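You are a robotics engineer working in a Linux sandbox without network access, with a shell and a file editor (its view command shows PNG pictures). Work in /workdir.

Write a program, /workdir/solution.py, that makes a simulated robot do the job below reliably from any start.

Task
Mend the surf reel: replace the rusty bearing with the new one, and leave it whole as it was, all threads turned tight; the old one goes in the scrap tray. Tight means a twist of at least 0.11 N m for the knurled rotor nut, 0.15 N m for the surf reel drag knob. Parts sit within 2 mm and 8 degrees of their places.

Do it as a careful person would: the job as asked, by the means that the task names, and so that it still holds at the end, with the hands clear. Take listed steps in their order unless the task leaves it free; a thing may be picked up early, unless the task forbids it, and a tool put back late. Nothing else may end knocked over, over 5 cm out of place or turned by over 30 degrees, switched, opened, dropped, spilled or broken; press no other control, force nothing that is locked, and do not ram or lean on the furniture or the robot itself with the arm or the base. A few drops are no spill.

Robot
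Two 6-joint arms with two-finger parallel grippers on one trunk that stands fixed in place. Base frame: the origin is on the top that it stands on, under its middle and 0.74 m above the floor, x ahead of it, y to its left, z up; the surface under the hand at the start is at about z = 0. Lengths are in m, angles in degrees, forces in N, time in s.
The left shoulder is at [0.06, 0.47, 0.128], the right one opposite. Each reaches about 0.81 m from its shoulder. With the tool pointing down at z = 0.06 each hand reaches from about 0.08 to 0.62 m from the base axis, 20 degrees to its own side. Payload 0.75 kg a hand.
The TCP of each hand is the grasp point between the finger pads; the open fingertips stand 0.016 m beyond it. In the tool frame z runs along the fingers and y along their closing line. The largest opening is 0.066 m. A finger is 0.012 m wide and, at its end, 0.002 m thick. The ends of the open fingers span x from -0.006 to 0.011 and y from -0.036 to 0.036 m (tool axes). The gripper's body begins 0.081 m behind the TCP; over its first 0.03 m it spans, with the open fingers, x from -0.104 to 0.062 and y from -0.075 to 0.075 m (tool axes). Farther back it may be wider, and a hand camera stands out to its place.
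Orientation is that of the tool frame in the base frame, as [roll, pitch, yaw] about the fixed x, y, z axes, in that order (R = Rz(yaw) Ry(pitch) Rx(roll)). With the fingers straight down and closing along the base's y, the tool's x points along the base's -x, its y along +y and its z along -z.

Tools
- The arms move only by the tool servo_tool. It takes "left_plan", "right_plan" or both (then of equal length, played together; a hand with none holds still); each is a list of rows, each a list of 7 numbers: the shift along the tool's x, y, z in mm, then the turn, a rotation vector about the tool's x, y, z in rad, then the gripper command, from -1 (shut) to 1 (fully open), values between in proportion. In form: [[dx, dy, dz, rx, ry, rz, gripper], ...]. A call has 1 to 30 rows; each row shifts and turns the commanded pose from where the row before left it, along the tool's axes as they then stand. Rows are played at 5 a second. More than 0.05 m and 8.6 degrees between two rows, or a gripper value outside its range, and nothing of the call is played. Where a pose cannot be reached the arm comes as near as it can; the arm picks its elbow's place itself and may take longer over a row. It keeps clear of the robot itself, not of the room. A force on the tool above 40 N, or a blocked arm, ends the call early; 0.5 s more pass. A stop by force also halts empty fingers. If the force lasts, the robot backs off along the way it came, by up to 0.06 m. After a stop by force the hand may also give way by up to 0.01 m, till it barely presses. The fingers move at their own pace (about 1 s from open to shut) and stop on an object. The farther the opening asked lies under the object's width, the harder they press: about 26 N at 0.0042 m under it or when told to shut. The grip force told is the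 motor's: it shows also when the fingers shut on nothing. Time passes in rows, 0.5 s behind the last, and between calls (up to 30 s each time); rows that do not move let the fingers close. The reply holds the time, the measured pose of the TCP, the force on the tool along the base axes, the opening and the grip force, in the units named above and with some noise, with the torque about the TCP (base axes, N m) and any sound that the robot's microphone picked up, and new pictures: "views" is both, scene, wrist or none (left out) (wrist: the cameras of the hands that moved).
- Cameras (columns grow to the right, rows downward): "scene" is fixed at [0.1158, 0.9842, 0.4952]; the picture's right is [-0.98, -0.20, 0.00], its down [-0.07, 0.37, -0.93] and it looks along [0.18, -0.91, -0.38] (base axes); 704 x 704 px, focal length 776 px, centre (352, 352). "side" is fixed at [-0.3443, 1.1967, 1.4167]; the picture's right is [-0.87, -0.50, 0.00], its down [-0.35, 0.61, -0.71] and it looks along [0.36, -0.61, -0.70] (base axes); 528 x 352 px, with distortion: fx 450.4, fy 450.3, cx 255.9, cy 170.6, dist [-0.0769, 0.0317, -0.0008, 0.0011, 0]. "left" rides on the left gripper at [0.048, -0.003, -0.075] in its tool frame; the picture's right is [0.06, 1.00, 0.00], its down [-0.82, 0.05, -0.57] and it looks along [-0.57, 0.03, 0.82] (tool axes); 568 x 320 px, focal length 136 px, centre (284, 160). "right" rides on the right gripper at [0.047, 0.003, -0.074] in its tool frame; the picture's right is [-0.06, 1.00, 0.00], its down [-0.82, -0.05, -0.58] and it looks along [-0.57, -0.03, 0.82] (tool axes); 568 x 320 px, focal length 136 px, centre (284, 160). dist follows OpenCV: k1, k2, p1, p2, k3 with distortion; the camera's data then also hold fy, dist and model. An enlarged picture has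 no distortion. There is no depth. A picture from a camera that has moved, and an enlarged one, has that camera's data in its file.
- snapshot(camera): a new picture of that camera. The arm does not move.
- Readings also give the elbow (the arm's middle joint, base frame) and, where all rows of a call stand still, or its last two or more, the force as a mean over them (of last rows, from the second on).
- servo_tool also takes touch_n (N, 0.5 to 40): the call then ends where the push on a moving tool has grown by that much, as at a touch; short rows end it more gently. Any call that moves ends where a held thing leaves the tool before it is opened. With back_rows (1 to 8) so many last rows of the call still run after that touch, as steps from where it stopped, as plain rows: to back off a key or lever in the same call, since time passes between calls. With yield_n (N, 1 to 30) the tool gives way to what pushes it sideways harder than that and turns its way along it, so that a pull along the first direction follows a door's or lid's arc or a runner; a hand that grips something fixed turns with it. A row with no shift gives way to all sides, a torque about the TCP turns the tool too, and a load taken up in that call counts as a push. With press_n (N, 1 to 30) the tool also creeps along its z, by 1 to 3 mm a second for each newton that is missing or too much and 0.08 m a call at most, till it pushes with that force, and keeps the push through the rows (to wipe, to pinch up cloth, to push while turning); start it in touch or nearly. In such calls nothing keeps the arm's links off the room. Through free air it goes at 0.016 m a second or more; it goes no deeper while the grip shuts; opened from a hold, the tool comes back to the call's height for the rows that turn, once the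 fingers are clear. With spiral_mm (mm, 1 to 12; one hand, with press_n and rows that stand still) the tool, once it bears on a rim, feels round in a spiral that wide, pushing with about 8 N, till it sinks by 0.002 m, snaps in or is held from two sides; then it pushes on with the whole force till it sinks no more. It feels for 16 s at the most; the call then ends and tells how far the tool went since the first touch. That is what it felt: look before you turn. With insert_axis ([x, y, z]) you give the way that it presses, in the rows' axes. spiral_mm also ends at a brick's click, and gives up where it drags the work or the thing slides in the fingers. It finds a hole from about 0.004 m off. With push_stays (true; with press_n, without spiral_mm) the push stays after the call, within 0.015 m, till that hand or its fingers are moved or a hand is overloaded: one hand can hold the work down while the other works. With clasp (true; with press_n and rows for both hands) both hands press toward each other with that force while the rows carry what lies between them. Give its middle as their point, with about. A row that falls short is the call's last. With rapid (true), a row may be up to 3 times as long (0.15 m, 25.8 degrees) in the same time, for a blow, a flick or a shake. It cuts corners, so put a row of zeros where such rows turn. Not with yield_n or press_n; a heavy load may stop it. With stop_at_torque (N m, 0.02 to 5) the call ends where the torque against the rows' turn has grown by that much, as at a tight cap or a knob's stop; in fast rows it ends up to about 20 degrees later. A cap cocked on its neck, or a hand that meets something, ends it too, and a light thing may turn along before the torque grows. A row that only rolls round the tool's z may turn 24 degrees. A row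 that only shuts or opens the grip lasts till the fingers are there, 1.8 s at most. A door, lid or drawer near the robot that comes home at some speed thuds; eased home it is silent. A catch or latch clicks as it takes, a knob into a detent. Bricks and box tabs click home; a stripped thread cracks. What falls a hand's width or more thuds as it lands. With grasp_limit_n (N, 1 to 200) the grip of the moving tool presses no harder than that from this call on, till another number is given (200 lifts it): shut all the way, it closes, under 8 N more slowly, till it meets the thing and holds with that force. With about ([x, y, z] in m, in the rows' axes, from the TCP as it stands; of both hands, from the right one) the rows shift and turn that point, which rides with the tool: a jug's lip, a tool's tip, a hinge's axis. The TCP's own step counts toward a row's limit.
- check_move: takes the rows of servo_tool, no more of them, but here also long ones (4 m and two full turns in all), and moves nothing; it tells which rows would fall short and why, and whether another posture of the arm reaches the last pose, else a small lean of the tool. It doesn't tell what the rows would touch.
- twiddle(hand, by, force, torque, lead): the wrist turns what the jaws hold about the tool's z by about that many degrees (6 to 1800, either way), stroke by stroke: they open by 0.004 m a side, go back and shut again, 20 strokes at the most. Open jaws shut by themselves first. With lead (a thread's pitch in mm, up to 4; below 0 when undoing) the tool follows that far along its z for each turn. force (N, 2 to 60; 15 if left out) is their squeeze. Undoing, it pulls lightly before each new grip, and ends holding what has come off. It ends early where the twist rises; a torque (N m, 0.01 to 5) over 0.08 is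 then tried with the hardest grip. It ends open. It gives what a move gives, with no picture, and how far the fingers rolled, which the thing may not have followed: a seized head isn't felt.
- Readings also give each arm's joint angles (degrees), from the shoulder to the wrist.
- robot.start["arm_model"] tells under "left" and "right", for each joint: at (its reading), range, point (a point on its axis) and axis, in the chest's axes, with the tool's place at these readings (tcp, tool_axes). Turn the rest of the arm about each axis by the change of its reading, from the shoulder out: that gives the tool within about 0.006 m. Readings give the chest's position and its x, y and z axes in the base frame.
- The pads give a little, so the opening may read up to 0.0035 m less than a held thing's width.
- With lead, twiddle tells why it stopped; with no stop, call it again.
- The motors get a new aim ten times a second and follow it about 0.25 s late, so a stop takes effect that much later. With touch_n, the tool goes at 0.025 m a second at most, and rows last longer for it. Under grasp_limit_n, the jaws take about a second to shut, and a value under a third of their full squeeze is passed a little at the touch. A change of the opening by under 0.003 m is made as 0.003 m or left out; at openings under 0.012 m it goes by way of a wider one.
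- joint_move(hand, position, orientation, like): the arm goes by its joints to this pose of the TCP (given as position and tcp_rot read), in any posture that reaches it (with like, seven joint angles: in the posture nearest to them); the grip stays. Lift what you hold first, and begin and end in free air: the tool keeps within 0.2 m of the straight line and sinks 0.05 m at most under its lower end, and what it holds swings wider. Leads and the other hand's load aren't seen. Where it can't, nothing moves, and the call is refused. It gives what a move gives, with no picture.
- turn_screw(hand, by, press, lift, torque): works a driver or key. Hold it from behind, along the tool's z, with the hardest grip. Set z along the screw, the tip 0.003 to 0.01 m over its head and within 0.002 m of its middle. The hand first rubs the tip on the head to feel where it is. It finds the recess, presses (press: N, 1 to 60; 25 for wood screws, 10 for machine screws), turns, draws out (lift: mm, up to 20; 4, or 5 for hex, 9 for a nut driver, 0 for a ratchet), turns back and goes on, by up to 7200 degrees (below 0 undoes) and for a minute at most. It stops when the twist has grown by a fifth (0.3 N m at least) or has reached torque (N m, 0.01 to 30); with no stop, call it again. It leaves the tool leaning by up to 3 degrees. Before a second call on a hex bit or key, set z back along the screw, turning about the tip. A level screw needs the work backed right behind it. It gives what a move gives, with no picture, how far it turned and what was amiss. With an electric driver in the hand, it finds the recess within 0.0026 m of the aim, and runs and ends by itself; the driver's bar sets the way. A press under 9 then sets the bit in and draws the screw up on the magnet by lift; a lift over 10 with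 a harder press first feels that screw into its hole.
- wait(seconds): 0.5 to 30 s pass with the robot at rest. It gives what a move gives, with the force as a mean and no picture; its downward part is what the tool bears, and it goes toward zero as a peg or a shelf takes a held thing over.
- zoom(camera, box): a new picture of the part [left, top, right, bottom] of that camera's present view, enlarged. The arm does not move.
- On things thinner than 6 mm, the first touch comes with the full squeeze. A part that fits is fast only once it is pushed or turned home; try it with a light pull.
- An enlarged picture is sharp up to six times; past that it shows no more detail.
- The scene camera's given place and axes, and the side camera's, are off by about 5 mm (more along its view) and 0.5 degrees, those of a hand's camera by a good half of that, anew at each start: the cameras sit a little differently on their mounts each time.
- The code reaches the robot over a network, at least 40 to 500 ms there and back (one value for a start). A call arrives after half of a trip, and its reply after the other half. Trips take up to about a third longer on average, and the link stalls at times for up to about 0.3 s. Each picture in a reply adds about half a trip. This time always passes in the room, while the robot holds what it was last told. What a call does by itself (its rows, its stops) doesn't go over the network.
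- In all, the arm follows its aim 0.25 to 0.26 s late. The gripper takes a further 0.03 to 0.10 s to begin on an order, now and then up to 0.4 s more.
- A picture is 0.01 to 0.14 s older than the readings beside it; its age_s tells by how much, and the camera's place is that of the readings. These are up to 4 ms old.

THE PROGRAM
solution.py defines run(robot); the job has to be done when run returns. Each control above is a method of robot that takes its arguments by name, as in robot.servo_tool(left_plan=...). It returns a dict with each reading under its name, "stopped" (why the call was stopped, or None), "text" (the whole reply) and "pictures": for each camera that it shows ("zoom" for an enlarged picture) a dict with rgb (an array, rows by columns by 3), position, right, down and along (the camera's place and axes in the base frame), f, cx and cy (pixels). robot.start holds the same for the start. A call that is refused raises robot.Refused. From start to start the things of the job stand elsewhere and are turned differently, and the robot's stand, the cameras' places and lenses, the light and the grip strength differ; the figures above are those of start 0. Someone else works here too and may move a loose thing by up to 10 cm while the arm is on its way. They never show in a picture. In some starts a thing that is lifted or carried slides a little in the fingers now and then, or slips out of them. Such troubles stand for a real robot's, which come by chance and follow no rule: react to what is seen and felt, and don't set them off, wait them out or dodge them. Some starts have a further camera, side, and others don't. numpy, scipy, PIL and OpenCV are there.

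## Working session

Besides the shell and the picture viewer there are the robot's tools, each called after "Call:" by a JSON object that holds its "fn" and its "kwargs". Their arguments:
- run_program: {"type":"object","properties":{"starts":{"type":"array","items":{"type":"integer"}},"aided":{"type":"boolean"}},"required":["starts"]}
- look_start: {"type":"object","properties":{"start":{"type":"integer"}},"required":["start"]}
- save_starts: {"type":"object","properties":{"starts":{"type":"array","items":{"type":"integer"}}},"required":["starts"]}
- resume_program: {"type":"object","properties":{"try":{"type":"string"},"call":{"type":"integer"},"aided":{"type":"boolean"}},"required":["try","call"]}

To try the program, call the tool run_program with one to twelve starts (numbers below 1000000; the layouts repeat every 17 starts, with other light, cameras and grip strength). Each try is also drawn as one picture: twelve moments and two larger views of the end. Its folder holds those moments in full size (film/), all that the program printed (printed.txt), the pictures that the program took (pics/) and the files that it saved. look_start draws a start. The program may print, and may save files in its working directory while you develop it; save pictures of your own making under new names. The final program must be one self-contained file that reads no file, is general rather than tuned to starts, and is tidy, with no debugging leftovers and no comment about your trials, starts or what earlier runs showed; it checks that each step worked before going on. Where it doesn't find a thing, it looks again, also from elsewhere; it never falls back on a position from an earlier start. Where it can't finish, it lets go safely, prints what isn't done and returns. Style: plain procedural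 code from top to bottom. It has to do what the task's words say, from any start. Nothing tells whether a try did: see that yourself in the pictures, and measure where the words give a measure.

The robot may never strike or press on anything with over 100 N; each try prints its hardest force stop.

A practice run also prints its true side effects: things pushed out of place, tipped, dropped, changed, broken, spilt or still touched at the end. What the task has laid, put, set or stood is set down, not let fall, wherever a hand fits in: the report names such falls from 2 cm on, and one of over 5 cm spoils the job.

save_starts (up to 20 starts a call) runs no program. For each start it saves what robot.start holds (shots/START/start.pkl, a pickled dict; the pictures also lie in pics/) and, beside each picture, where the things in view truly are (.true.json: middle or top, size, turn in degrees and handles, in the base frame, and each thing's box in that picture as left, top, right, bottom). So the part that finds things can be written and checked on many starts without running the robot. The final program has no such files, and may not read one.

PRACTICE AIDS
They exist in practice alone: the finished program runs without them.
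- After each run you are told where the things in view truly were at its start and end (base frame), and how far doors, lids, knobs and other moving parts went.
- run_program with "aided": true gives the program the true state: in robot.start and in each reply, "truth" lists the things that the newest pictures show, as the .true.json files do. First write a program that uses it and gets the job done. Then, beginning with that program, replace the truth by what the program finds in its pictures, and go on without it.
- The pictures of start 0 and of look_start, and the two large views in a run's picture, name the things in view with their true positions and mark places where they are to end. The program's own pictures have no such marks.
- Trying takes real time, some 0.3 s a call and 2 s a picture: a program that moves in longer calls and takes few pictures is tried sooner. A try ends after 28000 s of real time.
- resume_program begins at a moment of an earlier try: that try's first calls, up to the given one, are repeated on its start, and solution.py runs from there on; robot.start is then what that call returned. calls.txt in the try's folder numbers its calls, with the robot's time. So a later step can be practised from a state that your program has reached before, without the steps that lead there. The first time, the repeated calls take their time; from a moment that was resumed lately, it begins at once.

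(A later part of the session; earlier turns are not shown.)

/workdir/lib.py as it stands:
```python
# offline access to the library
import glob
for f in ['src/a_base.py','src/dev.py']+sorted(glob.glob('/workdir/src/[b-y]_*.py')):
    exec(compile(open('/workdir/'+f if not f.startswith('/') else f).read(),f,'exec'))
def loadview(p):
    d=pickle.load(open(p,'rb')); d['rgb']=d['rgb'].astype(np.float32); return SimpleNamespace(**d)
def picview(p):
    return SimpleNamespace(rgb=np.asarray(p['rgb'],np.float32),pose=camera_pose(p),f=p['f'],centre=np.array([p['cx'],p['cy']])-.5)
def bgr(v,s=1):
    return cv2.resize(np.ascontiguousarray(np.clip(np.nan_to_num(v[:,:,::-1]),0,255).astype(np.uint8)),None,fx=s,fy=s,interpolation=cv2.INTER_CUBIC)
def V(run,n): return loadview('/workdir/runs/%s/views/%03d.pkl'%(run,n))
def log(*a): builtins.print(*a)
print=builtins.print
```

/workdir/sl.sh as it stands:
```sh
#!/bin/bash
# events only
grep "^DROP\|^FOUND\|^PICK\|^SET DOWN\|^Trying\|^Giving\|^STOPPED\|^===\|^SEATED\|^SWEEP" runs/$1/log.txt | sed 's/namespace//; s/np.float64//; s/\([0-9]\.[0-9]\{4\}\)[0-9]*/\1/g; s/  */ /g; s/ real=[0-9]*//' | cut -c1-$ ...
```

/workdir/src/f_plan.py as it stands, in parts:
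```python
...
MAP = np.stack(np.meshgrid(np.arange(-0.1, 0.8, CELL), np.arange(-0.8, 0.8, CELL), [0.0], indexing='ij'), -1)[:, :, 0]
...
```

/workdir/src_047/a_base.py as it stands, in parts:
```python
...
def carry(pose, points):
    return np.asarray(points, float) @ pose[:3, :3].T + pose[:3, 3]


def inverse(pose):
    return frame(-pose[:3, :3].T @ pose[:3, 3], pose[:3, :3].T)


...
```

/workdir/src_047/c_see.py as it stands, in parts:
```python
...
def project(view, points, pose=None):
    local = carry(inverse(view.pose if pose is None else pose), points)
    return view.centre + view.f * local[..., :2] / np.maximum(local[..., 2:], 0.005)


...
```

Call:
{"fn": "run_program", "kwargs": {"starts": [206,208,210,212,213,214,215,216,217,218,219,220], "aided": true}}

```text
start 206: the program ran to its end; ended at 2046 s after 1352 calls; force stops 0; side effects: none; picture: runs/052_start206/film.png
truly, at the start (base frame, m): new bearing middle [0.253, -0.124, 0.005], turned 154.0 degrees; reel rotor middle [0.225, 0.02, 0.114], turned -90.0 degrees; surf reel spool middle [0.24, 0.02, 0.141], turned -90.0 degrees; surf reel drag knob middle [0.24, 0.02, 0.169], turned -90.0 degrees; scrap top [0.24, 0.21, 0.004], turned -90.0 degrees; scrap tray middle [0.24, 0.21, 0.012], turned -90.0 degrees; leaflet middle [0.496, 0.337, 0.133], turned -93.0 degrees
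truly, at the end (base frame, m): new bearing middle [0.24, 0.02, 0.086], turned 138.0 degrees; reel rotor middle [0.226, 0.017, 0.114], turned -78.0 degrees; red shim washer middle [0.24, 0.02, 0.139], turned -21.0 degrees; surf reel spool middle [0.566, -0.563, 0.029], turned 64.0 degrees; knurled rotor nut middle [0.24, 0.02, 0.129], turned 39.0 degrees; surf reel drag knob middle [0.15, 0.184, 0.009], turned -27.0 degrees; leaflet middle [0.496, 0.337, 0.133], turned -93.0 degrees; scrap tray middle [0.24, 0.21, 0.012], turned -90.0 degrees
Trying again: the shim washer slipped out
Trying again: the shim washer slipped out
Trying again: the shim washer slipped out
Trying again: the spool slipped out
Giving up: the spool is not to be found. Not done: put on the spool, put on the drag knob.

start 208: the program ran to its end; ended at 1402 s after 872 calls; force stops 0; side effects: sr nut on the floor; picture: runs/052_start208/film.png
truly, at the start (base frame, m): new bearing middle [0.34, 0.004, 0.005], turned -77.0 degrees; reel rotor middle [0.275, -0.08, 0.114], turned -90.0 degrees; surf reel spool middle [0.29, -0.08, 0.141], turned -90.0 degrees; surf reel drag knob middle [0.29, -0.08, 0.169], turned -90.0 degrees; scrap top [0.29, 0.11, 0.004], turned -90.0 degrees; yellow ferrule cap middle [0.345, 0.66, 0.009], turned 90.0 degrees; winding check middle [0.245, 0.66, 0.005], turned -90.0 degrees; scrap tray middle [0.29, 0.11, 0.012], turned -90.0 degrees; tapered fore grip middle [0.375, 0.73, 0.017], turned -90.0 degrees; red lock nut middle [0.245, 0.73, 0.007], turned 90.0 degrees; reel seat middle [0.375, 0.8, 0.037], turned -90.0 degrees
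truly, at the end (base frame, m): new bearing middle [0.29, -0.08, 0.086], turned -81.0 degrees; reel rotor middle [0.275, -0.08, 0.114], turned -92.0 degrees; red shim washer middle [0.385, -0.17, 0.002], turned 104.0 degrees; surf reel spool middle [0.284, -0.228, 0.024], turned -42.0 degrees; surf reel drag knob middle [0.374, -0.248, 0.009], turned -90.0 degrees; rusty bearing middle [0.286, 0.112, 0.009], turned -92.0 degrees; scrap top [0.29, 0.11, 0.004], turned -90.0 degrees; tapered fore grip middle [0.375, 0.73, 0.017], turned -90.0 degrees
Trying again: the rotor is not where it was
Trying again: the rotor nut slipped out
Giving up: the rotor nut is not to be found. Not done: put on the rotor nut, square up the rotor, put on the shim washer, put on the spool, put on the drag knob.

start 210: the program ran to its end; ended at 2934 s after 1950 calls; force stops 0; side effects: none; picture: runs/052_start210/film.png
truly, at the start (base frame, m): new bearing middle [0.116, -0.021, 0.005], turned 87.0 degrees; reel rotor middle [0.275, -0.08, 0.114], turned -90.0 degrees; surf reel spool middle [0.29, -0.08, 0.141], turned -90.0 degrees; surf reel drag knob middle [0.29, -0.08, 0.169], turned -90.0 degrees; scrap top [0.29, 0.11, 0.004], turned -90.0 degrees; scrap tray middle [0.29, 0.11, 0.012], turned -90.0 degrees; leaflet middle [0.547, 0.097, 0.133], turned -86.0 degrees
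truly, at the end (base frame, m): new bearing middle [0.29, -0.08, 0.086], turned 44.0 degrees; reel rotor middle [0.276, -0.078, 0.114], turned -99.0 degrees; surf reel spool middle [0.29, -0.08, 0.141], turned -176.0 degrees; surf reel drag knob middle [0.29, -0.08, 0.169], turned 112.0 degrees; rusty bearing middle [0.287, 0.114, 0.009], turned 89.0 degrees; scrap top [0.29, 0.11, 0.004], turned -90.0 degrees; yellow ferrule cap middle [0.345, 0.66, 0.009], turned 90.0 degrees; winding check middle [0.245, 0.66, 0.005], turned -90.0 degrees; tapered fore grip middle [0.375, 0.73, 0.017], turned -90.0 degrees; red lock nut middle [0.245, 0.73, 0.007], turned 90.0 degrees
Trying again: the drag knob slipped out
Trying again: the spool slipped out
Trying again: stopped in row 8 (right hand): the held thing left the tool; the commanded pose is now the measured one
Trying again: stopped in row 7 (right hand): the held thing left the tool; the commanded pose is now the measured one
Trying again: the rotor slipped out
Trying again: the rusty bearing slipped out
Trying again: the spool is not where it was
Trying again: stopped in row 5 (right hand): the held thing left the tool; the commanded pose is now the measured one
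Trying again: the spool is not where it was
Trying again: the arm fell short
The reel is mended.

start 212: the program ran to its end; ended at 2553 s after 1575 calls; force stops 1, the hardest at 45 N; side effects: sr spool on the floor; picture: runs/052_start212/film.png
truly, at the start (base frame, m): new bearing middle [0.172, -0.167, 0.005], turned 144.0 degrees; reel rotor middle [0.175, -0.08, 0.114], turned -90.0 degrees; surf reel spool middle [0.19, -0.08, 0.141], turned -90.0 degrees; surf reel drag knob middle [0.19, -0.08, 0.169], turned -90.0 degrees; scrap top [0.19, 0.11, 0.004], turned -90.0 degrees; yellow ferrule cap middle [0.245, 0.66, 0.009], turned 90.0 degrees; winding check middle [0.145, 0.66, 0.005], turned -90.0 degrees; tapered fore grip middle [0.275, 0.73, 0.017], turned -90.0 degrees; leaflet middle [0.505, 0.203, 0.133], turned -88.0 degrees; red lock nut middle [0.145, 0.73, 0.007], turned 90.0 degrees; reel seat middle [0.275, 0.8, 0.037], turned -90.0 degrees
truly, at the end (base frame, m): reel rotor middle [0.176, -0.079, 0.114], turned -91.0 degrees; red shim washer middle [0.19, -0.08, 0.139], turned -90.0 degrees; surf reel spool middle [0.067, 0.19, -0.71], turned 76.0 degrees; knurled rotor nut middle [0.19, -0.08, 0.129], turned -22.0 degrees; surf reel drag knob middle [0.308, -0.228, 0.009], turned -90.0 degrees; rusty bearing middle [0.185, 0.109, 0.009], turned 0.0 degrees; scrap top [0.19, 0.111, 0.004], turned -90.0 degrees; yellow ferrule cap middle [0.245, 0.66, 0.009], turned 90.0 degrees; leaflet middle [0.505, 0.203, 0.133], turned -88.0 degrees; winding check middle [0.145, 0.66, 0.005], turned -90.0 degrees; tapered fore grip middle [0.275, 0.73, 0.017], turned -90.0 degrees
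Trying again: the spool slipped out
Trying again: the new bearing slipped out
Trying again: the new bearing is not where it was
Trying again: the new bearing slipped out
Trying again: the rotor slipped out
Trying again: stopped in row 2 (right hand): the force on the tool passed its limit at 45 N (the readings are from after the stop); the commanded pose is now the measured one
Trying again: stopped in row 6 (right hand): the held thing left the tool; the commanded pose is now the measured one
Giving up: the spool is not to be found. Not done: put on the spool, put on the drag knob.

start 213: the program ran to its end; ended at 1905 s after 1458 calls; force stops 0; side effects: none; picture: runs/052_start213/film.png
truly, at the start (base frame, m): new bearing middle [0.3, -0.123, 0.005], turned 138.0 degrees; reel rotor middle [0.275, 0.02, 0.114], turned -90.0 degrees; surf reel spool middle [0.29, 0.02, 0.141], turned -90.0 degrees; surf reel drag knob middle [0.29, 0.02, 0.169], turned -90.0 degrees; scrap top [0.29, 0.21, 0.004], turned -90.0 degrees; scrap tray middle [0.29, 0.21, 0.012], turned -90.0 degrees; leaflet middle [0.61, 0.223, 0.133], turned -86.0 degrees
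truly, at the end (base frame, m): new bearing middle [0.29, 0.02, 0.086], turned 121.0 degrees; reel rotor middle [0.276, 0.02, 0.114], turned -88.0 degrees; surf reel spool middle [0.29, 0.02, 0.141], turned -24.0 degrees; surf reel drag knob middle [0.29, 0.02, 0.169], turned -105.0 degrees; rusty bearing middle [0.287, 0.207, 0.009], turned -171.0 degrees; scrap top [0.291, 0.21, 0.004], turned -90.0 degrees; scrap tray middle [0.291, 0.21, 0.012], turned -90.0 degrees; leaflet middle [0.61, 0.223, 0.133], turned -86.0 degrees
Trying again: stopped in row 4 (left hand): the held thing left the tool; the commanded pose is now the measured one
Trying again: the rotor nut slipped out
Trying again: stopped in row 4 (left hand): the held thing left the tool; the commanded pose is now the measured one
Trying again: the shim washer slipped out
Trying again: stopped in row 1 (left hand): the held thing left the tool; the commanded pose is now the measured one
Trying again: the spool is not where it was
Trying again: the spool slipped out
Trying again: the spool slipped out
The reel is mended.

start 214: the program ran to its end; ended at 1641 s after 1234 calls; force stops 0; side effects: none; picture: runs/052_start214/film.png
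truly, at the start (base frame, m): new bearing middle [0.177, -0.245, 0.005], turned 150.0 degrees; reel rotor middle [0.175, -0.08, 0.114], turned -90.0 degrees; surf reel spool middle [0.19, -0.08, 0.141], turned -90.0 degrees; surf reel drag knob middle [0.19, -0.08, 0.169], turned -90.0 degrees; scrap top [0.19, 0.11, 0.004], turned -90.0 degrees; leaflet middle [0.38, 0.29, 0.133], turned -100.0 degrees; yellow ferrule cap middle [0.245, 0.66, 0.009], turned 90.0 degrees; winding check middle [0.145, 0.66, 0.005], turned -90.0 degrees; tapered fore grip middle [0.275, 0.73, 0.017], turned -90.0 degrees; red lock nut middle [0.145, 0.73, 0.007], turned 90.0 degrees; reel seat middle [0.275, 0.8, 0.037], turned -90.0 degrees
truly, at the end (base frame, m): reel rotor middle [0.175, -0.081, 0.114], turned -87.0 degrees; surf reel spool middle [0.19, -0.079, 0.141], turned -20.0 degrees; surf reel drag knob middle [0.19, -0.08, 0.169], turned 114.0 degrees; rusty bearing middle [0.186, 0.106, 0.009], turned 1.0 degrees; scrap top [0.19, 0.11, 0.004], turned -90.0 degrees; leaflet middle [0.38, 0.29, 0.133], turned -100.0 degrees; yellow ferrule cap middle [0.245, 0.66, 0.009], turned 90.0 degrees; winding check middle [0.145, 0.66, 0.005], turned -90.0 degrees; tapered fore grip middle [0.275, 0.73, 0.017], turned -90.0 degrees
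Trying again: the spool slipped out
Trying again: the rotor nut slipped out
Trying again: the rotor is not where it was
Trying again: the rotor nut slipped out
Trying again: the shim washer slipped out
Trying again: the drag knob is not where it was
Trying again: the drag knob has slid in the fingers
The reel is mended.

start 215: the program ran to its end; ended at 1968 s after 1229 calls; force stops 0; side effects: sr worn was dropped, not set down; picture: runs/052_start215/film.png
truly, at the start (base frame, m): new bearing middle [0.225, -0.113, 0.005], turned 90.0 degrees; reel rotor middle [0.275, -0.03, 0.114], turned -90.0 degrees; surf reel spool middle [0.29, -0.03, 0.141], turned -90.0 degrees; surf reel drag knob middle [0.29, -0.03, 0.169], turned -90.0 degrees; scrap top [0.29, 0.16, 0.004], turned -90.0 degrees; scrap tray middle [0.29, 0.16, 0.012], turned -90.0 degrees; leaflet middle [0.458, 0.364, 0.133], turned -92.0 degrees
truly, at the end (base frame, m): new bearing middle [0.29, -0.029, 0.086], turned 58.0 degrees; reel rotor middle [0.275, -0.03, 0.114], turned -90.0 degrees; surf reel spool middle [0.29, -0.029, 0.141], turned 104.0 degrees; surf reel drag knob middle [0.29, -0.03, 0.169], turned 108.0 degrees; rusty bearing middle [0.295, 0.157, 0.009], turned 126.0 degrees; scrap top [0.291, 0.16, 0.004], turned -90.0 degrees; leaflet middle [0.458, 0.364, 0.133], turned -92.0 degrees; yellow ferrule cap middle [0.345, 0.71, 0.009], turned 90.0 degrees; scrap tray middle [0.291, 0.16, 0.012], turned -90.0 degrees
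Trying again: stopped in row 8 (right hand): the held thing left the tool; the commanded pose is now the measured one
Trying again: the rusty bearing slipped out
Trying again: the rusty bearing slipped out
The reel is mended.

start 216: the program ran to its end; ended at 1353 s after 1009 calls; force stops 0; side effects: none; picture: runs/052_start216/film.png
truly, at the start (base frame, m): new bearing middle [0.192, -0.004, 0.005], turned 3.0 degrees; reel rotor middle [0.225, -0.08, 0.114], turned -90.0 degrees; surf reel spool middle [0.24, -0.08, 0.141], turned -90.0 degrees; surf reel drag knob middle [0.24, -0.08, 0.169], turned -90.0 degrees; scrap top [0.24, 0.11, 0.004], turned -90.0 degrees; scrap tray middle [0.24, 0.11, 0.012], turned -90.0 degrees; leaflet middle [0.496, 0.272, 0.133], turned -100.0 degrees
truly, at the end (base frame, m): 
Trying again: the rotor nut slipped out
Trying again: the rusty bearing slipped out
The reel is mended.

start 217: the program ran to its end; ended at 1827 s after 1353 calls; force stops 0; side effects: sr worn was dropped, not set down; picture: runs/052_start217/film.png
truly, at the start (base frame, m): new bearing middle [0.235, 0.001, 0.005], turned -27.0 degrees; reel rotor middle [0.225, -0.08, 0.114], turned -90.0 degrees; surf reel spool middle [0.24, -0.08, 0.141], turned -90.0 degrees; surf reel drag knob middle [0.24, -0.08, 0.169], turned -90.0 degrees; scrap top [0.24, 0.11, 0.004], turned -90.0 degrees; leaflet middle [0.492, 0.064, 0.133], turned -83.0 degrees; scrap tray middle [0.24, 0.11, 0.012], turned -90.0 degrees
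truly, at the end (base frame, m): new bearing middle [0.24, -0.08, 0.086], turned -2.0 degrees; reel rotor middle [0.226, -0.079, 0.114], turned -90.0 degrees; surf reel spool middle [0.24, -0.08, 0.141], turned 145.0 degrees; surf reel drag knob middle [0.24, -0.08, 0.169], turned 105.0 degrees; rusty bearing middle [0.242, 0.108, 0.009], turned -142.0 degrees; scrap top [0.24, 0.11, 0.004], turned -90.0 degrees; yellow ferrule cap middle [0.295, 0.66, 0.009], turned 90.0 degrees; winding check middle [0.195, 0.66, 0.005], turned -90.0 degrees; tapered fore grip middle [0.325, 0.73, 0.017], turned -90.0 degrees
Trying again: the rusty bearing slipped out
Trying again: the new bearing slipped out
Trying again: the new bearing slipped out
Trying again: the shim washer slipped out
The reel is mended.

start 218: the program ran to its end; ended at 1494 s after 1163 calls; force stops 1, the hardest at 48 N; side effects: pressed on wall front with the arm or base; picture: runs/052_start218/film.png
truly, at the start (base frame, m): new bearing middle [0.11, -0.193, 0.005], turned 26.0 degrees; reel rotor middle [0.175, 0.02, 0.114], turned -90.0 degrees; surf reel spool middle [0.19, 0.02, 0.141], turned -90.0 degrees; surf reel drag knob middle [0.19, 0.02, 0.169], turned -90.0 degrees; scrap top [0.19, 0.21, 0.004], turned -90.0 degrees; leaflet middle [0.402, 0.313, 0.133], turned -93.0 degrees; scrap tray middle [0.19, 0.21, 0.012], turned -90.0 degrees
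truly, at the end (base frame, m): new bearing middle [0.19, 0.02, 0.086], turned 83.0 degrees; reel rotor middle [0.175, 0.021, 0.114], turned -91.0 degrees; surf reel spool middle [0.19, 0.021, 0.141], turned 161.0 degrees; surf reel drag knob middle [0.19, 0.02, 0.169], turned 98.0 degrees; rusty bearing middle [0.187, 0.212, 0.009], turned -176.0 degrees; scrap top [0.19, 0.21, 0.004], turned -90.0 degrees; leaflet middle [0.402, 0.313, 0.133], turned -93.0 degrees; scrap tray middle [0.19, 0.21, 0.012], turned -90.0 degrees
Trying again: the rotor nut slipped out
Trying again: the rotor slipped out
Trying again: the new bearing is not where it was
Trying again: stopped in row 5 (right hand): the force on the tool passed its limit at 48 N (the readings are from after the stop); the commanded pose is now the measured one
Trying again: the drag knob is not where it was
The reel is mended.

start 219: the program ran to its end; ended at 3217 s after 1728 calls; force stops 0; side effects: none; picture: runs/052_start219/film.png
truly, at the start (base frame, m): new bearing middle [0.196, -0.172, 0.005], turned -51.0 degrees; reel rotor middle [0.175, 0.02, 0.114], turned -90.0 degrees; surf reel spool middle [0.19, 0.02, 0.141], turned -90.0 degrees; surf reel drag knob middle [0.19, 0.02, 0.169], turned -90.0 degrees; scrap top [0.19, 0.21, 0.004], turned -90.0 degrees; scrap tray middle [0.19, 0.21, 0.012], turned -90.0 degrees; leaflet middle [0.414, 0.419, 0.133], turned -107.0 degrees
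truly, at the end (base frame, m): new bearing middle [0.19, 0.02, 0.086], turned -37.0 degrees; reel rotor middle [0.175, 0.02, 0.114], turned -90.0 degrees; surf reel spool middle [0.191, 0.02, 0.142], turned -84.0 degrees; surf reel drag knob middle [0.194, 0.03, 0.175], turned 81.0 degrees; rusty bearing middle [0.19, 0.212, 0.009], turned -15.0 degrees; scrap top [0.19, 0.212, 0.004], turned -90.0 degrees; leaflet middle [0.414, 0.419, 0.133], turned -107.0 degrees; scrap tray middle [0.19, 0.212, 0.012], turned -90.0 degrees
Trying again: the drag knob slipped out
Trying again: the rotor nut slipped out
Trying again: the rusty bearing slipped out
Trying again: the rusty bearing slipped out
Trying again: the rusty bearing is not in the tray
Trying again: the rusty bearing is not where it was
Trying again: the new bearing does not go over the shaft
Trying again: stopped in row 6 (right hand): the held thing left the tool; the commanded pose is now the measured one
Trying again: the drag knob is not where it was
Giving up: the drag knob is not to be found. Not done: put on the drag knob.

start 220: the program ran to its end; ended at 3630 s after 2489 calls; force stops 0; side effects: none; picture: runs/052_start220/film.png
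truly, at the start (base frame, m): new bearing middle [0.122, -0.269, 0.005], turned 77.0 degrees; reel rotor middle [0.175, -0.03, 0.114], turned -90.0 degrees; surf reel spool middle [0.19, -0.03, 0.141], turned -90.0 degrees; surf reel drag knob middle [0.19, -0.03, 0.169], turned -90.0 degrees; scrap top [0.19, 0.16, 0.004], turned -90.0 degrees; leaflet middle [0.439, 0.343, 0.133], turned -92.0 degrees; yellow ferrule cap middle [0.245, 0.71, 0.009], turned 90.0 degrees; winding check middle [0.145, 0.71, 0.005], turned -90.0 degrees; tapered fore grip middle [0.275, 0.78, 0.017], turned -90.0 degrees
truly, at the end (base frame, m): new bearing middle [0.19, -0.03, 0.086], turned 73.0 degrees; reel rotor middle [0.175, -0.03, 0.114], turned -91.0 degrees; red shim washer middle [0.19, -0.03, 0.139], turned 57.0 degrees; surf reel spool middle [0.191, -0.03, 0.141], turned 162.0 degrees; surf reel drag knob middle [0.19, -0.03, 0.169], turned 113.0 degrees; rusty bearing middle [0.197, 0.171, 0.009], turned 3.0 degrees; scrap top [0.191, 0.158, 0.004], turned -90.0 degrees; leaflet middle [0.414, 0.34, 0.133], turned -98.0 degrees; yellow ferrule cap middle [0.245, 0.71, 0.009], turned 90.0 degrees; scrap tray middle [0.191, 0.158, 0.012], turned -90.0 degrees; winding check middle [0.145, 0.71, 0.005], turned -90.0 degrees
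Trying again: the shim washer slipped out
Trying again: the rotor slipped out
Trying again: the hands have no room for the shim washer
Trying again: the hands have no room for the shim washer
Trying again: the fingers did not close on the shim washer
Trying again: the hands have no room for the shim washer
Trying again: the shim washer slipped out
Trying again: the shim washer is not where it was
Trying again: the spool is not where it was
Trying again: the drag knob has slid in the fingers
The reel is mended.
```

```bash
cd /workdir; for s in 215 217; do echo "#### $s"; ./sl.sh 052_start$s 135 | sed -n '/=== scrap/,/=== have/p'; done; echo "### 218"; ./sl.sh 052_start218 150 | grep -B6 -A3 "^STOPPED"; echo "### 212"; ./sl.sh 052_start212 150 | grep -B4 -A3 "^STOPPED"; echo "### 220";  ./sl.sh 052_start220 135 | grep "washer" | head -40
```

```text
#### 215
=== scrap the rusty bearing t=499 view=44
SET DOWN rusty bearing right [0.16 0.02 0. ]
PICK rusty bearing left [0.1609 0.019 0.0011] -90 [0. 0.] 0.0290 None
SET DOWN rusty bearing left [0.2927 0.1598 0.004 ]
DROP rusty bearing [295. 159. 339.] ([0.305, 0.174, 0.009], 180)
Trying again: the rusty bearing slipped out
FOUND rusty bearing [0.3076 0.1739 0.0034] None
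PICK rusty bearing left [0.3076 0.1739 0.0034] -180 [0. 0.] 0.0088 None
DROP rusty bearing [300. 169. 341.] ([0.44, 0.115, 0.005], 0)
Trying again: the rusty bearing slipped out
FOUND rusty bearing [ 0.4396 0.1073 -0.0004] None
PICK rusty bearing left [ 0.4396 0.1073 -0.0004] -75 [-4. 14.] 0.0049 None
PICK rusty bearing left [ 0.4426 0.1179 -0.0014] -150 [25. 14.] 0.0049 None
SET DOWN rusty bearing left [0.2928 0.1591 0.004 ]
=== have the drag knob at hand t=837 view=68
#### 217
=== scrap the rusty bearing t=457 view=47
SET DOWN rusty bearing right [0.2397 0.1118 0.004 ]
DROP rusty bearing [219. 107. 102.] ([0.252, 0.123, 0.009], 0)
Trying again: the rusty bearing slipped out
FOUND rusty bearing [0.2524 0.1239 0.0037] None
PICK rusty bearing left [0.2524 0.1239 0.0037] -15 [0. 0.] 0.0091 None
SET DOWN rusty bearing left [0.2388 0.1141 0.004 ]
=== have the drag knob at hand t=629 view=63
### 218
PICK new bearing right [ 0.1012 -0.2105 -0.0007] 45 [0. 0.] 0.0239 None
SEATED new bearing [ 0.0312 0.8709 80.5394] 81.9364 None 0
=== put on the rotor t=716 view=47
PICK rotor right [ 0.4464 -0.2351 -0.0022] 90 [-34. 15.] 0.0601 (tilt=93, way=(0.0))
PICK rotor right [ 0.4642 -0.2282 -0.0027] 84 [-28. 32.] 0.0449 (tilt=93, way=(-5.7))
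SET DOWN rotor right [ 0.15 -0.26 0. ]
STOPPED t 754.6 p [ 509.2 -255. 106.8] tilt [-32.7 28.6] yaw 87.6 F [-4.1, -0.9, 0.2] T [0.0, -0.2, 0.02] w 0.0022 32.9 stopped in row 5 (right hand):
Trying again: stopped in row 5 (right hand): the force on the tool passed its limit at 48 N (the readings are from after the stop); the commanded pose
SET DOWN rotor right [ 0.15 -0.26 0. ]
FOUND rotor [ 0.1596 -0.2479 -0.0023] None
### 212
SEATED shim washer [ -0.1924 0.018 137.1487] 137.0443 None 0
=== put on the spool t=1751 view=286
PICK spool right [ 0.2188 -0.5823 -0.0022] -235 [-41. 1.] 0.0124 (tilt=92, way=(-56.25))
PICK spool right [ 0.2157 -0.5821 -0.0026] -241 [-47. 3.] 0.0066 (tilt=92, way=(-63.75))
STOPPED t 1781.1 p [ 208.2 -585.2 44.2] tilt [-47.5 -0.3] yaw -239.5 F [0.6, -1.4, 5.7] T [-0.12, 0.05, 0.03] w 0.066 1.0 stopped in row 2 (right hand
Trying again: stopped in row 2 (right hand): the force on the tool passed its limit at 45 N (the readings are from after the stop); the commanded pose
FOUND spool [ 0.1817 -0.6097 -0.0004] (tilt=92, way=(309.45))
PICK spool right [ 0.1817 -0.6097 -0.0004] -229 [-35. -14.] 0.0076 (tilt=92, way=(309.45))
SET DOWN spool right [ 0.29 -0.32 0. ]
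STOPPED t 1818.0 p [ 242.4 -601. 242.6] tilt [-36.7 -9.6] yaw -236.1 F [-1.1, 0.0, -0.4] T [0.01, -0.1, 0.03] w 0.035 0.0 stopped in row 6 (right hand
Trying again: stopped in row 6 (right hand): the held thing left the tool; the commanded pose is now the measured one
Giving up: the spool is not to be found. Not done: put on the spool, put on the drag knob.
=== end t=2545 view=543
### 220
=== take off the shim washer t=223 view=17
SET DOWN shim washer right [ 0.2 -0.16 0. ]
DROP shim washer [189. -78. 246.] ([0.193, -0.058, 0.109], 82)
Trying again: the shim washer slipped out
=== have the shim washer at hand t=1477 view=416
FOUND shim washer [ 0.4901 0.1212 -0.0001] None
=== put on the shim washer t=2347 view=630
Trying again: the hands have no room for the shim washer
FOUND shim washer [ 0.4805 0.1224 -0.0005] (tilt=90, way=(76.8))
Trying again: the hands have no room for the shim washer
FOUND shim washer [0.4896 0.0978 0.0007] (tilt=90, way=(-11.25))
SWEEP shim washer right [0.4896 0.0978 0.0007] [-0.0499 0.0207 0. ] 66 [19. 33.] (tilt=90, way=(-11.25))
FOUND shim washer [ 0.4854 0.1254 -0.0003] None
PICK shim washer left [ 0.4854 0.1254 -0.0003] -120 [14. 25.] 0.0049 None
Trying again: the fingers did not close on the shim washer
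FOUND shim washer [ 0.4854 0.1255 -0.001 ] (tilt=90, way=(78.75))
Trying again: the hands have no room for the shim washer
FOUND shim washer [0.4937 0.1019 0. ] (tilt=90, way=(-14.7000))
SWEEP shim washer left [0.4937 0.1019 0. ] [-0.099 0. 0. ] -94 [25. 14.] (tilt=90, way=(-14.7000))
FOUND shim washer [ 0.4685 0.114 -0.0003] None
PICK shim washer left [ 0.4685 0.114 -0.0003] -120 [14. 25.] 0.0148 None
SET DOWN shim washer left [0.12 0.08 0. ]
DROP shim washer [201. 100. 342.] ([0.279, 0.182, 0.002], 180)
Trying again: the shim washer slipped out
FOUND shim washer [ 0.306 0.1681 -0.0003] None
PICK shim washer left [ 0.306 0.1681 -0.0003] -180 [0. 0.] 0.0239 None
SET DOWN shim washer left [0.11 0.07 0. ]
PICK shim washer right [ 0.1107 0.07 -0.0025] 90 [0. 0.] 0.0147 None
Trying again: the shim washer is not where it was
FOUND shim washer [ 0.0971 0.0942 -0.0003] None
PICK shim washer right [ 0.0971 0.0942 -0.0003] 45 [0. 0.] 0.0195 None
SEATED shim washer [ -0.0853 -0.304 137.4756] 137.3921 None 0
```

```bash
cd /workdir && grep "^toppled spool" runs/052_start206/log.txt | awk '{gsub(/\[/,""); if ($13+0 < -500 || $14+0 < -500) print}' | head -20; python3 - <<'EOF'
exec(open('/workdir/lib.py').read())
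import glob,pickle
for r in sorted(glob.glob('runs/048_*'))+['runs/052_start218','runs/052_start212']:
    fs=sorted(glob.glob(r+'/views/*.pkl')); 
    d=pickle.load(open(fs[-1],'rb'))['job']; b=d['bare']; ax=d['axis']
    fr=np.array([MAP[b[:,j],j,0].max(initial=0) for j in range(b.shape[1])]); ys=MAP[0,:,1]
    sel=(ys>d['sides'][0])&(ys<ax[1])
    rt=np.array([MAP[i,b[i],1].min(initial=0) for i in range(b.shape[0])]); s2=(MAP[:,0,0]>.15)&(MAP[:,0,0]<.6)
    print(r[5:],d['worker'],'front-x',(np.percentile(fr[sel],[25,50,75,100])-ax[0]).round(2),'right-y',(np.percentile(rt[s2],[0,25,50,75])-ax[1]).round(2))
EOF
```

```text
toppled spool 368 tint 0.12 wood 0.05 known 0.22 clear 0.91  562.9 -573.8    0.5]  92. 159.]
toppled spool 372 tint 0.08 wood 0.04 known 0.14 clear 0.68  561.2 -574.4    0.9]  92. 159.]
toppled spool 406 tint 0.77 wood 0.01 known 0.98 clear 0.25  713.5 -528.7    1.8] 180. -17.]
toppled spool 408 tint 0.28 wood 0.05 known 0.46 clear 1.00  563.1 -561.8   -1. ]  92. 158.]
toppled spool 409 tint 0.88 wood 0.00 known 0.98 clear 0.00  731.3 -528.2    0.9] 180. -19.]
toppled spool 413 tint 0.20 wood 0.06 known 0.35 clear 1.00  561.1 -563.7    0.4]  92. 158.]
toppled spool 414 tint 0.82 wood 0.00 known 1.00 clear 0.19  717.9 -516.8    1.3] 180.   2.]
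toppled spool 416 tint 0.81 wood 0.00 known 1.00 clear 0.00  738.5 -515.4    2.5] 180. -15.]
048_start100 right front-x [0.4  0.4  0.45 0.45] right-y [-0.59 -0.55 -0.53 -0.5 ]
048_start101 right front-x [0.37 0.37 0.43 0.44] right-y [-0.6  -0.54 -0.51 -0.48]
048_start102 left front-x [0.34 0.43 0.45 0.45] right-y [-0.6  -0.55 -0.48 -0.46]
048_start103 right front-x [0.24 0.45 0.46 0.46] right-y [-0.59 -0.58 -0.54 -0.47]
048_start104 left front-x [0.34 0.43 0.44 0.45] right-y [-0.59 -0.58 -0.48 -0.46]
048_start105 right front-x [0.26 0.37 0.44 0.47] right-y [-0.59 -0.57 -0.5  -0.45]
048_start106 right front-x [0.28 0.37 0.44 0.45] right-y [-0.6  -0.58 -0.52 -0.48]
048_start107 left front-x [0.43 0.45 0.45 0.45] right-y [-0.59 -0.56 -0.47 -0.45]
048_start108 right front-x [0.27 0.32 0.44 0.45] right-y [-0.6  -0.59 -0.53 -0.49]
048_start109 left front-x [0.38 0.45 0.45 0.45] right-y [-0.6  -0.6  -0.59 -0.47]
048_start110 right front-x [0.37 0.37 0.45 0.45] right-y [-0.6  -0.57 -0.52 -0.49]
048_start111 left front-x [0.35 0.44 0.45 0.45] right-y [-0.61 -0.6  -0.56 -0.45]
052_start218 right front-x [0.43 0.45 0.46 0.48] right-y [-0.62 -0.6  -0.59 -0.57]
052_start212 right front-x [0.46 0.46 0.46 0.46] right-y [-0.6  -0.59 -0.59 -0.59]
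```

```bash
cd /workdir && grep -l "DROP spool.*0.15[0-9]\], 7[0-9])" runs/04*/log.txt runs/05*/log.txt; ls runs/052_start206/fits | grep lie | tail -3; python3 - <<'EOF'
exec(open('/workdir/lib.py').read())
import glob,pickle
fs=sorted(glob.glob('runs/052_start206/views/*.pkl')); p=np.array([.566,-.563,.029]); best=[]
for f in fs[90:]:
    v=V('052_start206',int(f.split('/')[-1][:-4])); u=project(v,p); d=carry(inverse(v.pose),p)[2]
    if 30<u[0]<538 and 30<u[1]<290 and d>0: best.append((v.f/d,v.n,v))
best.sort(key=lambda t:-t[0]); print([(round(b[0]),b[1]) for b in best[:12]])
cv2.imwrite('m.png',np.vstack([np.hstack([bgr(b[2]) for b in best[k:k+2]]) for k in (0,2)]))
EOF
```

```text
runs/043_start18/log.txt
runs/044_start24/log.txt
413_lie92.jpg
414_lie93.jpg
416_lie94.jpg
[(2833, 403), (2207, 408), (2205, 368), (1957, 413), (1899, 372), (1351, 402), (1012, 407), (961, 412), (949, 367), (924, 371)]Traceback (most recent call last):
  File "<stdin>", line 8, in <module>
  File "<string>", line 10, in bgr
TypeError: 'types.SimpleNamespace' object is not subscriptable
```

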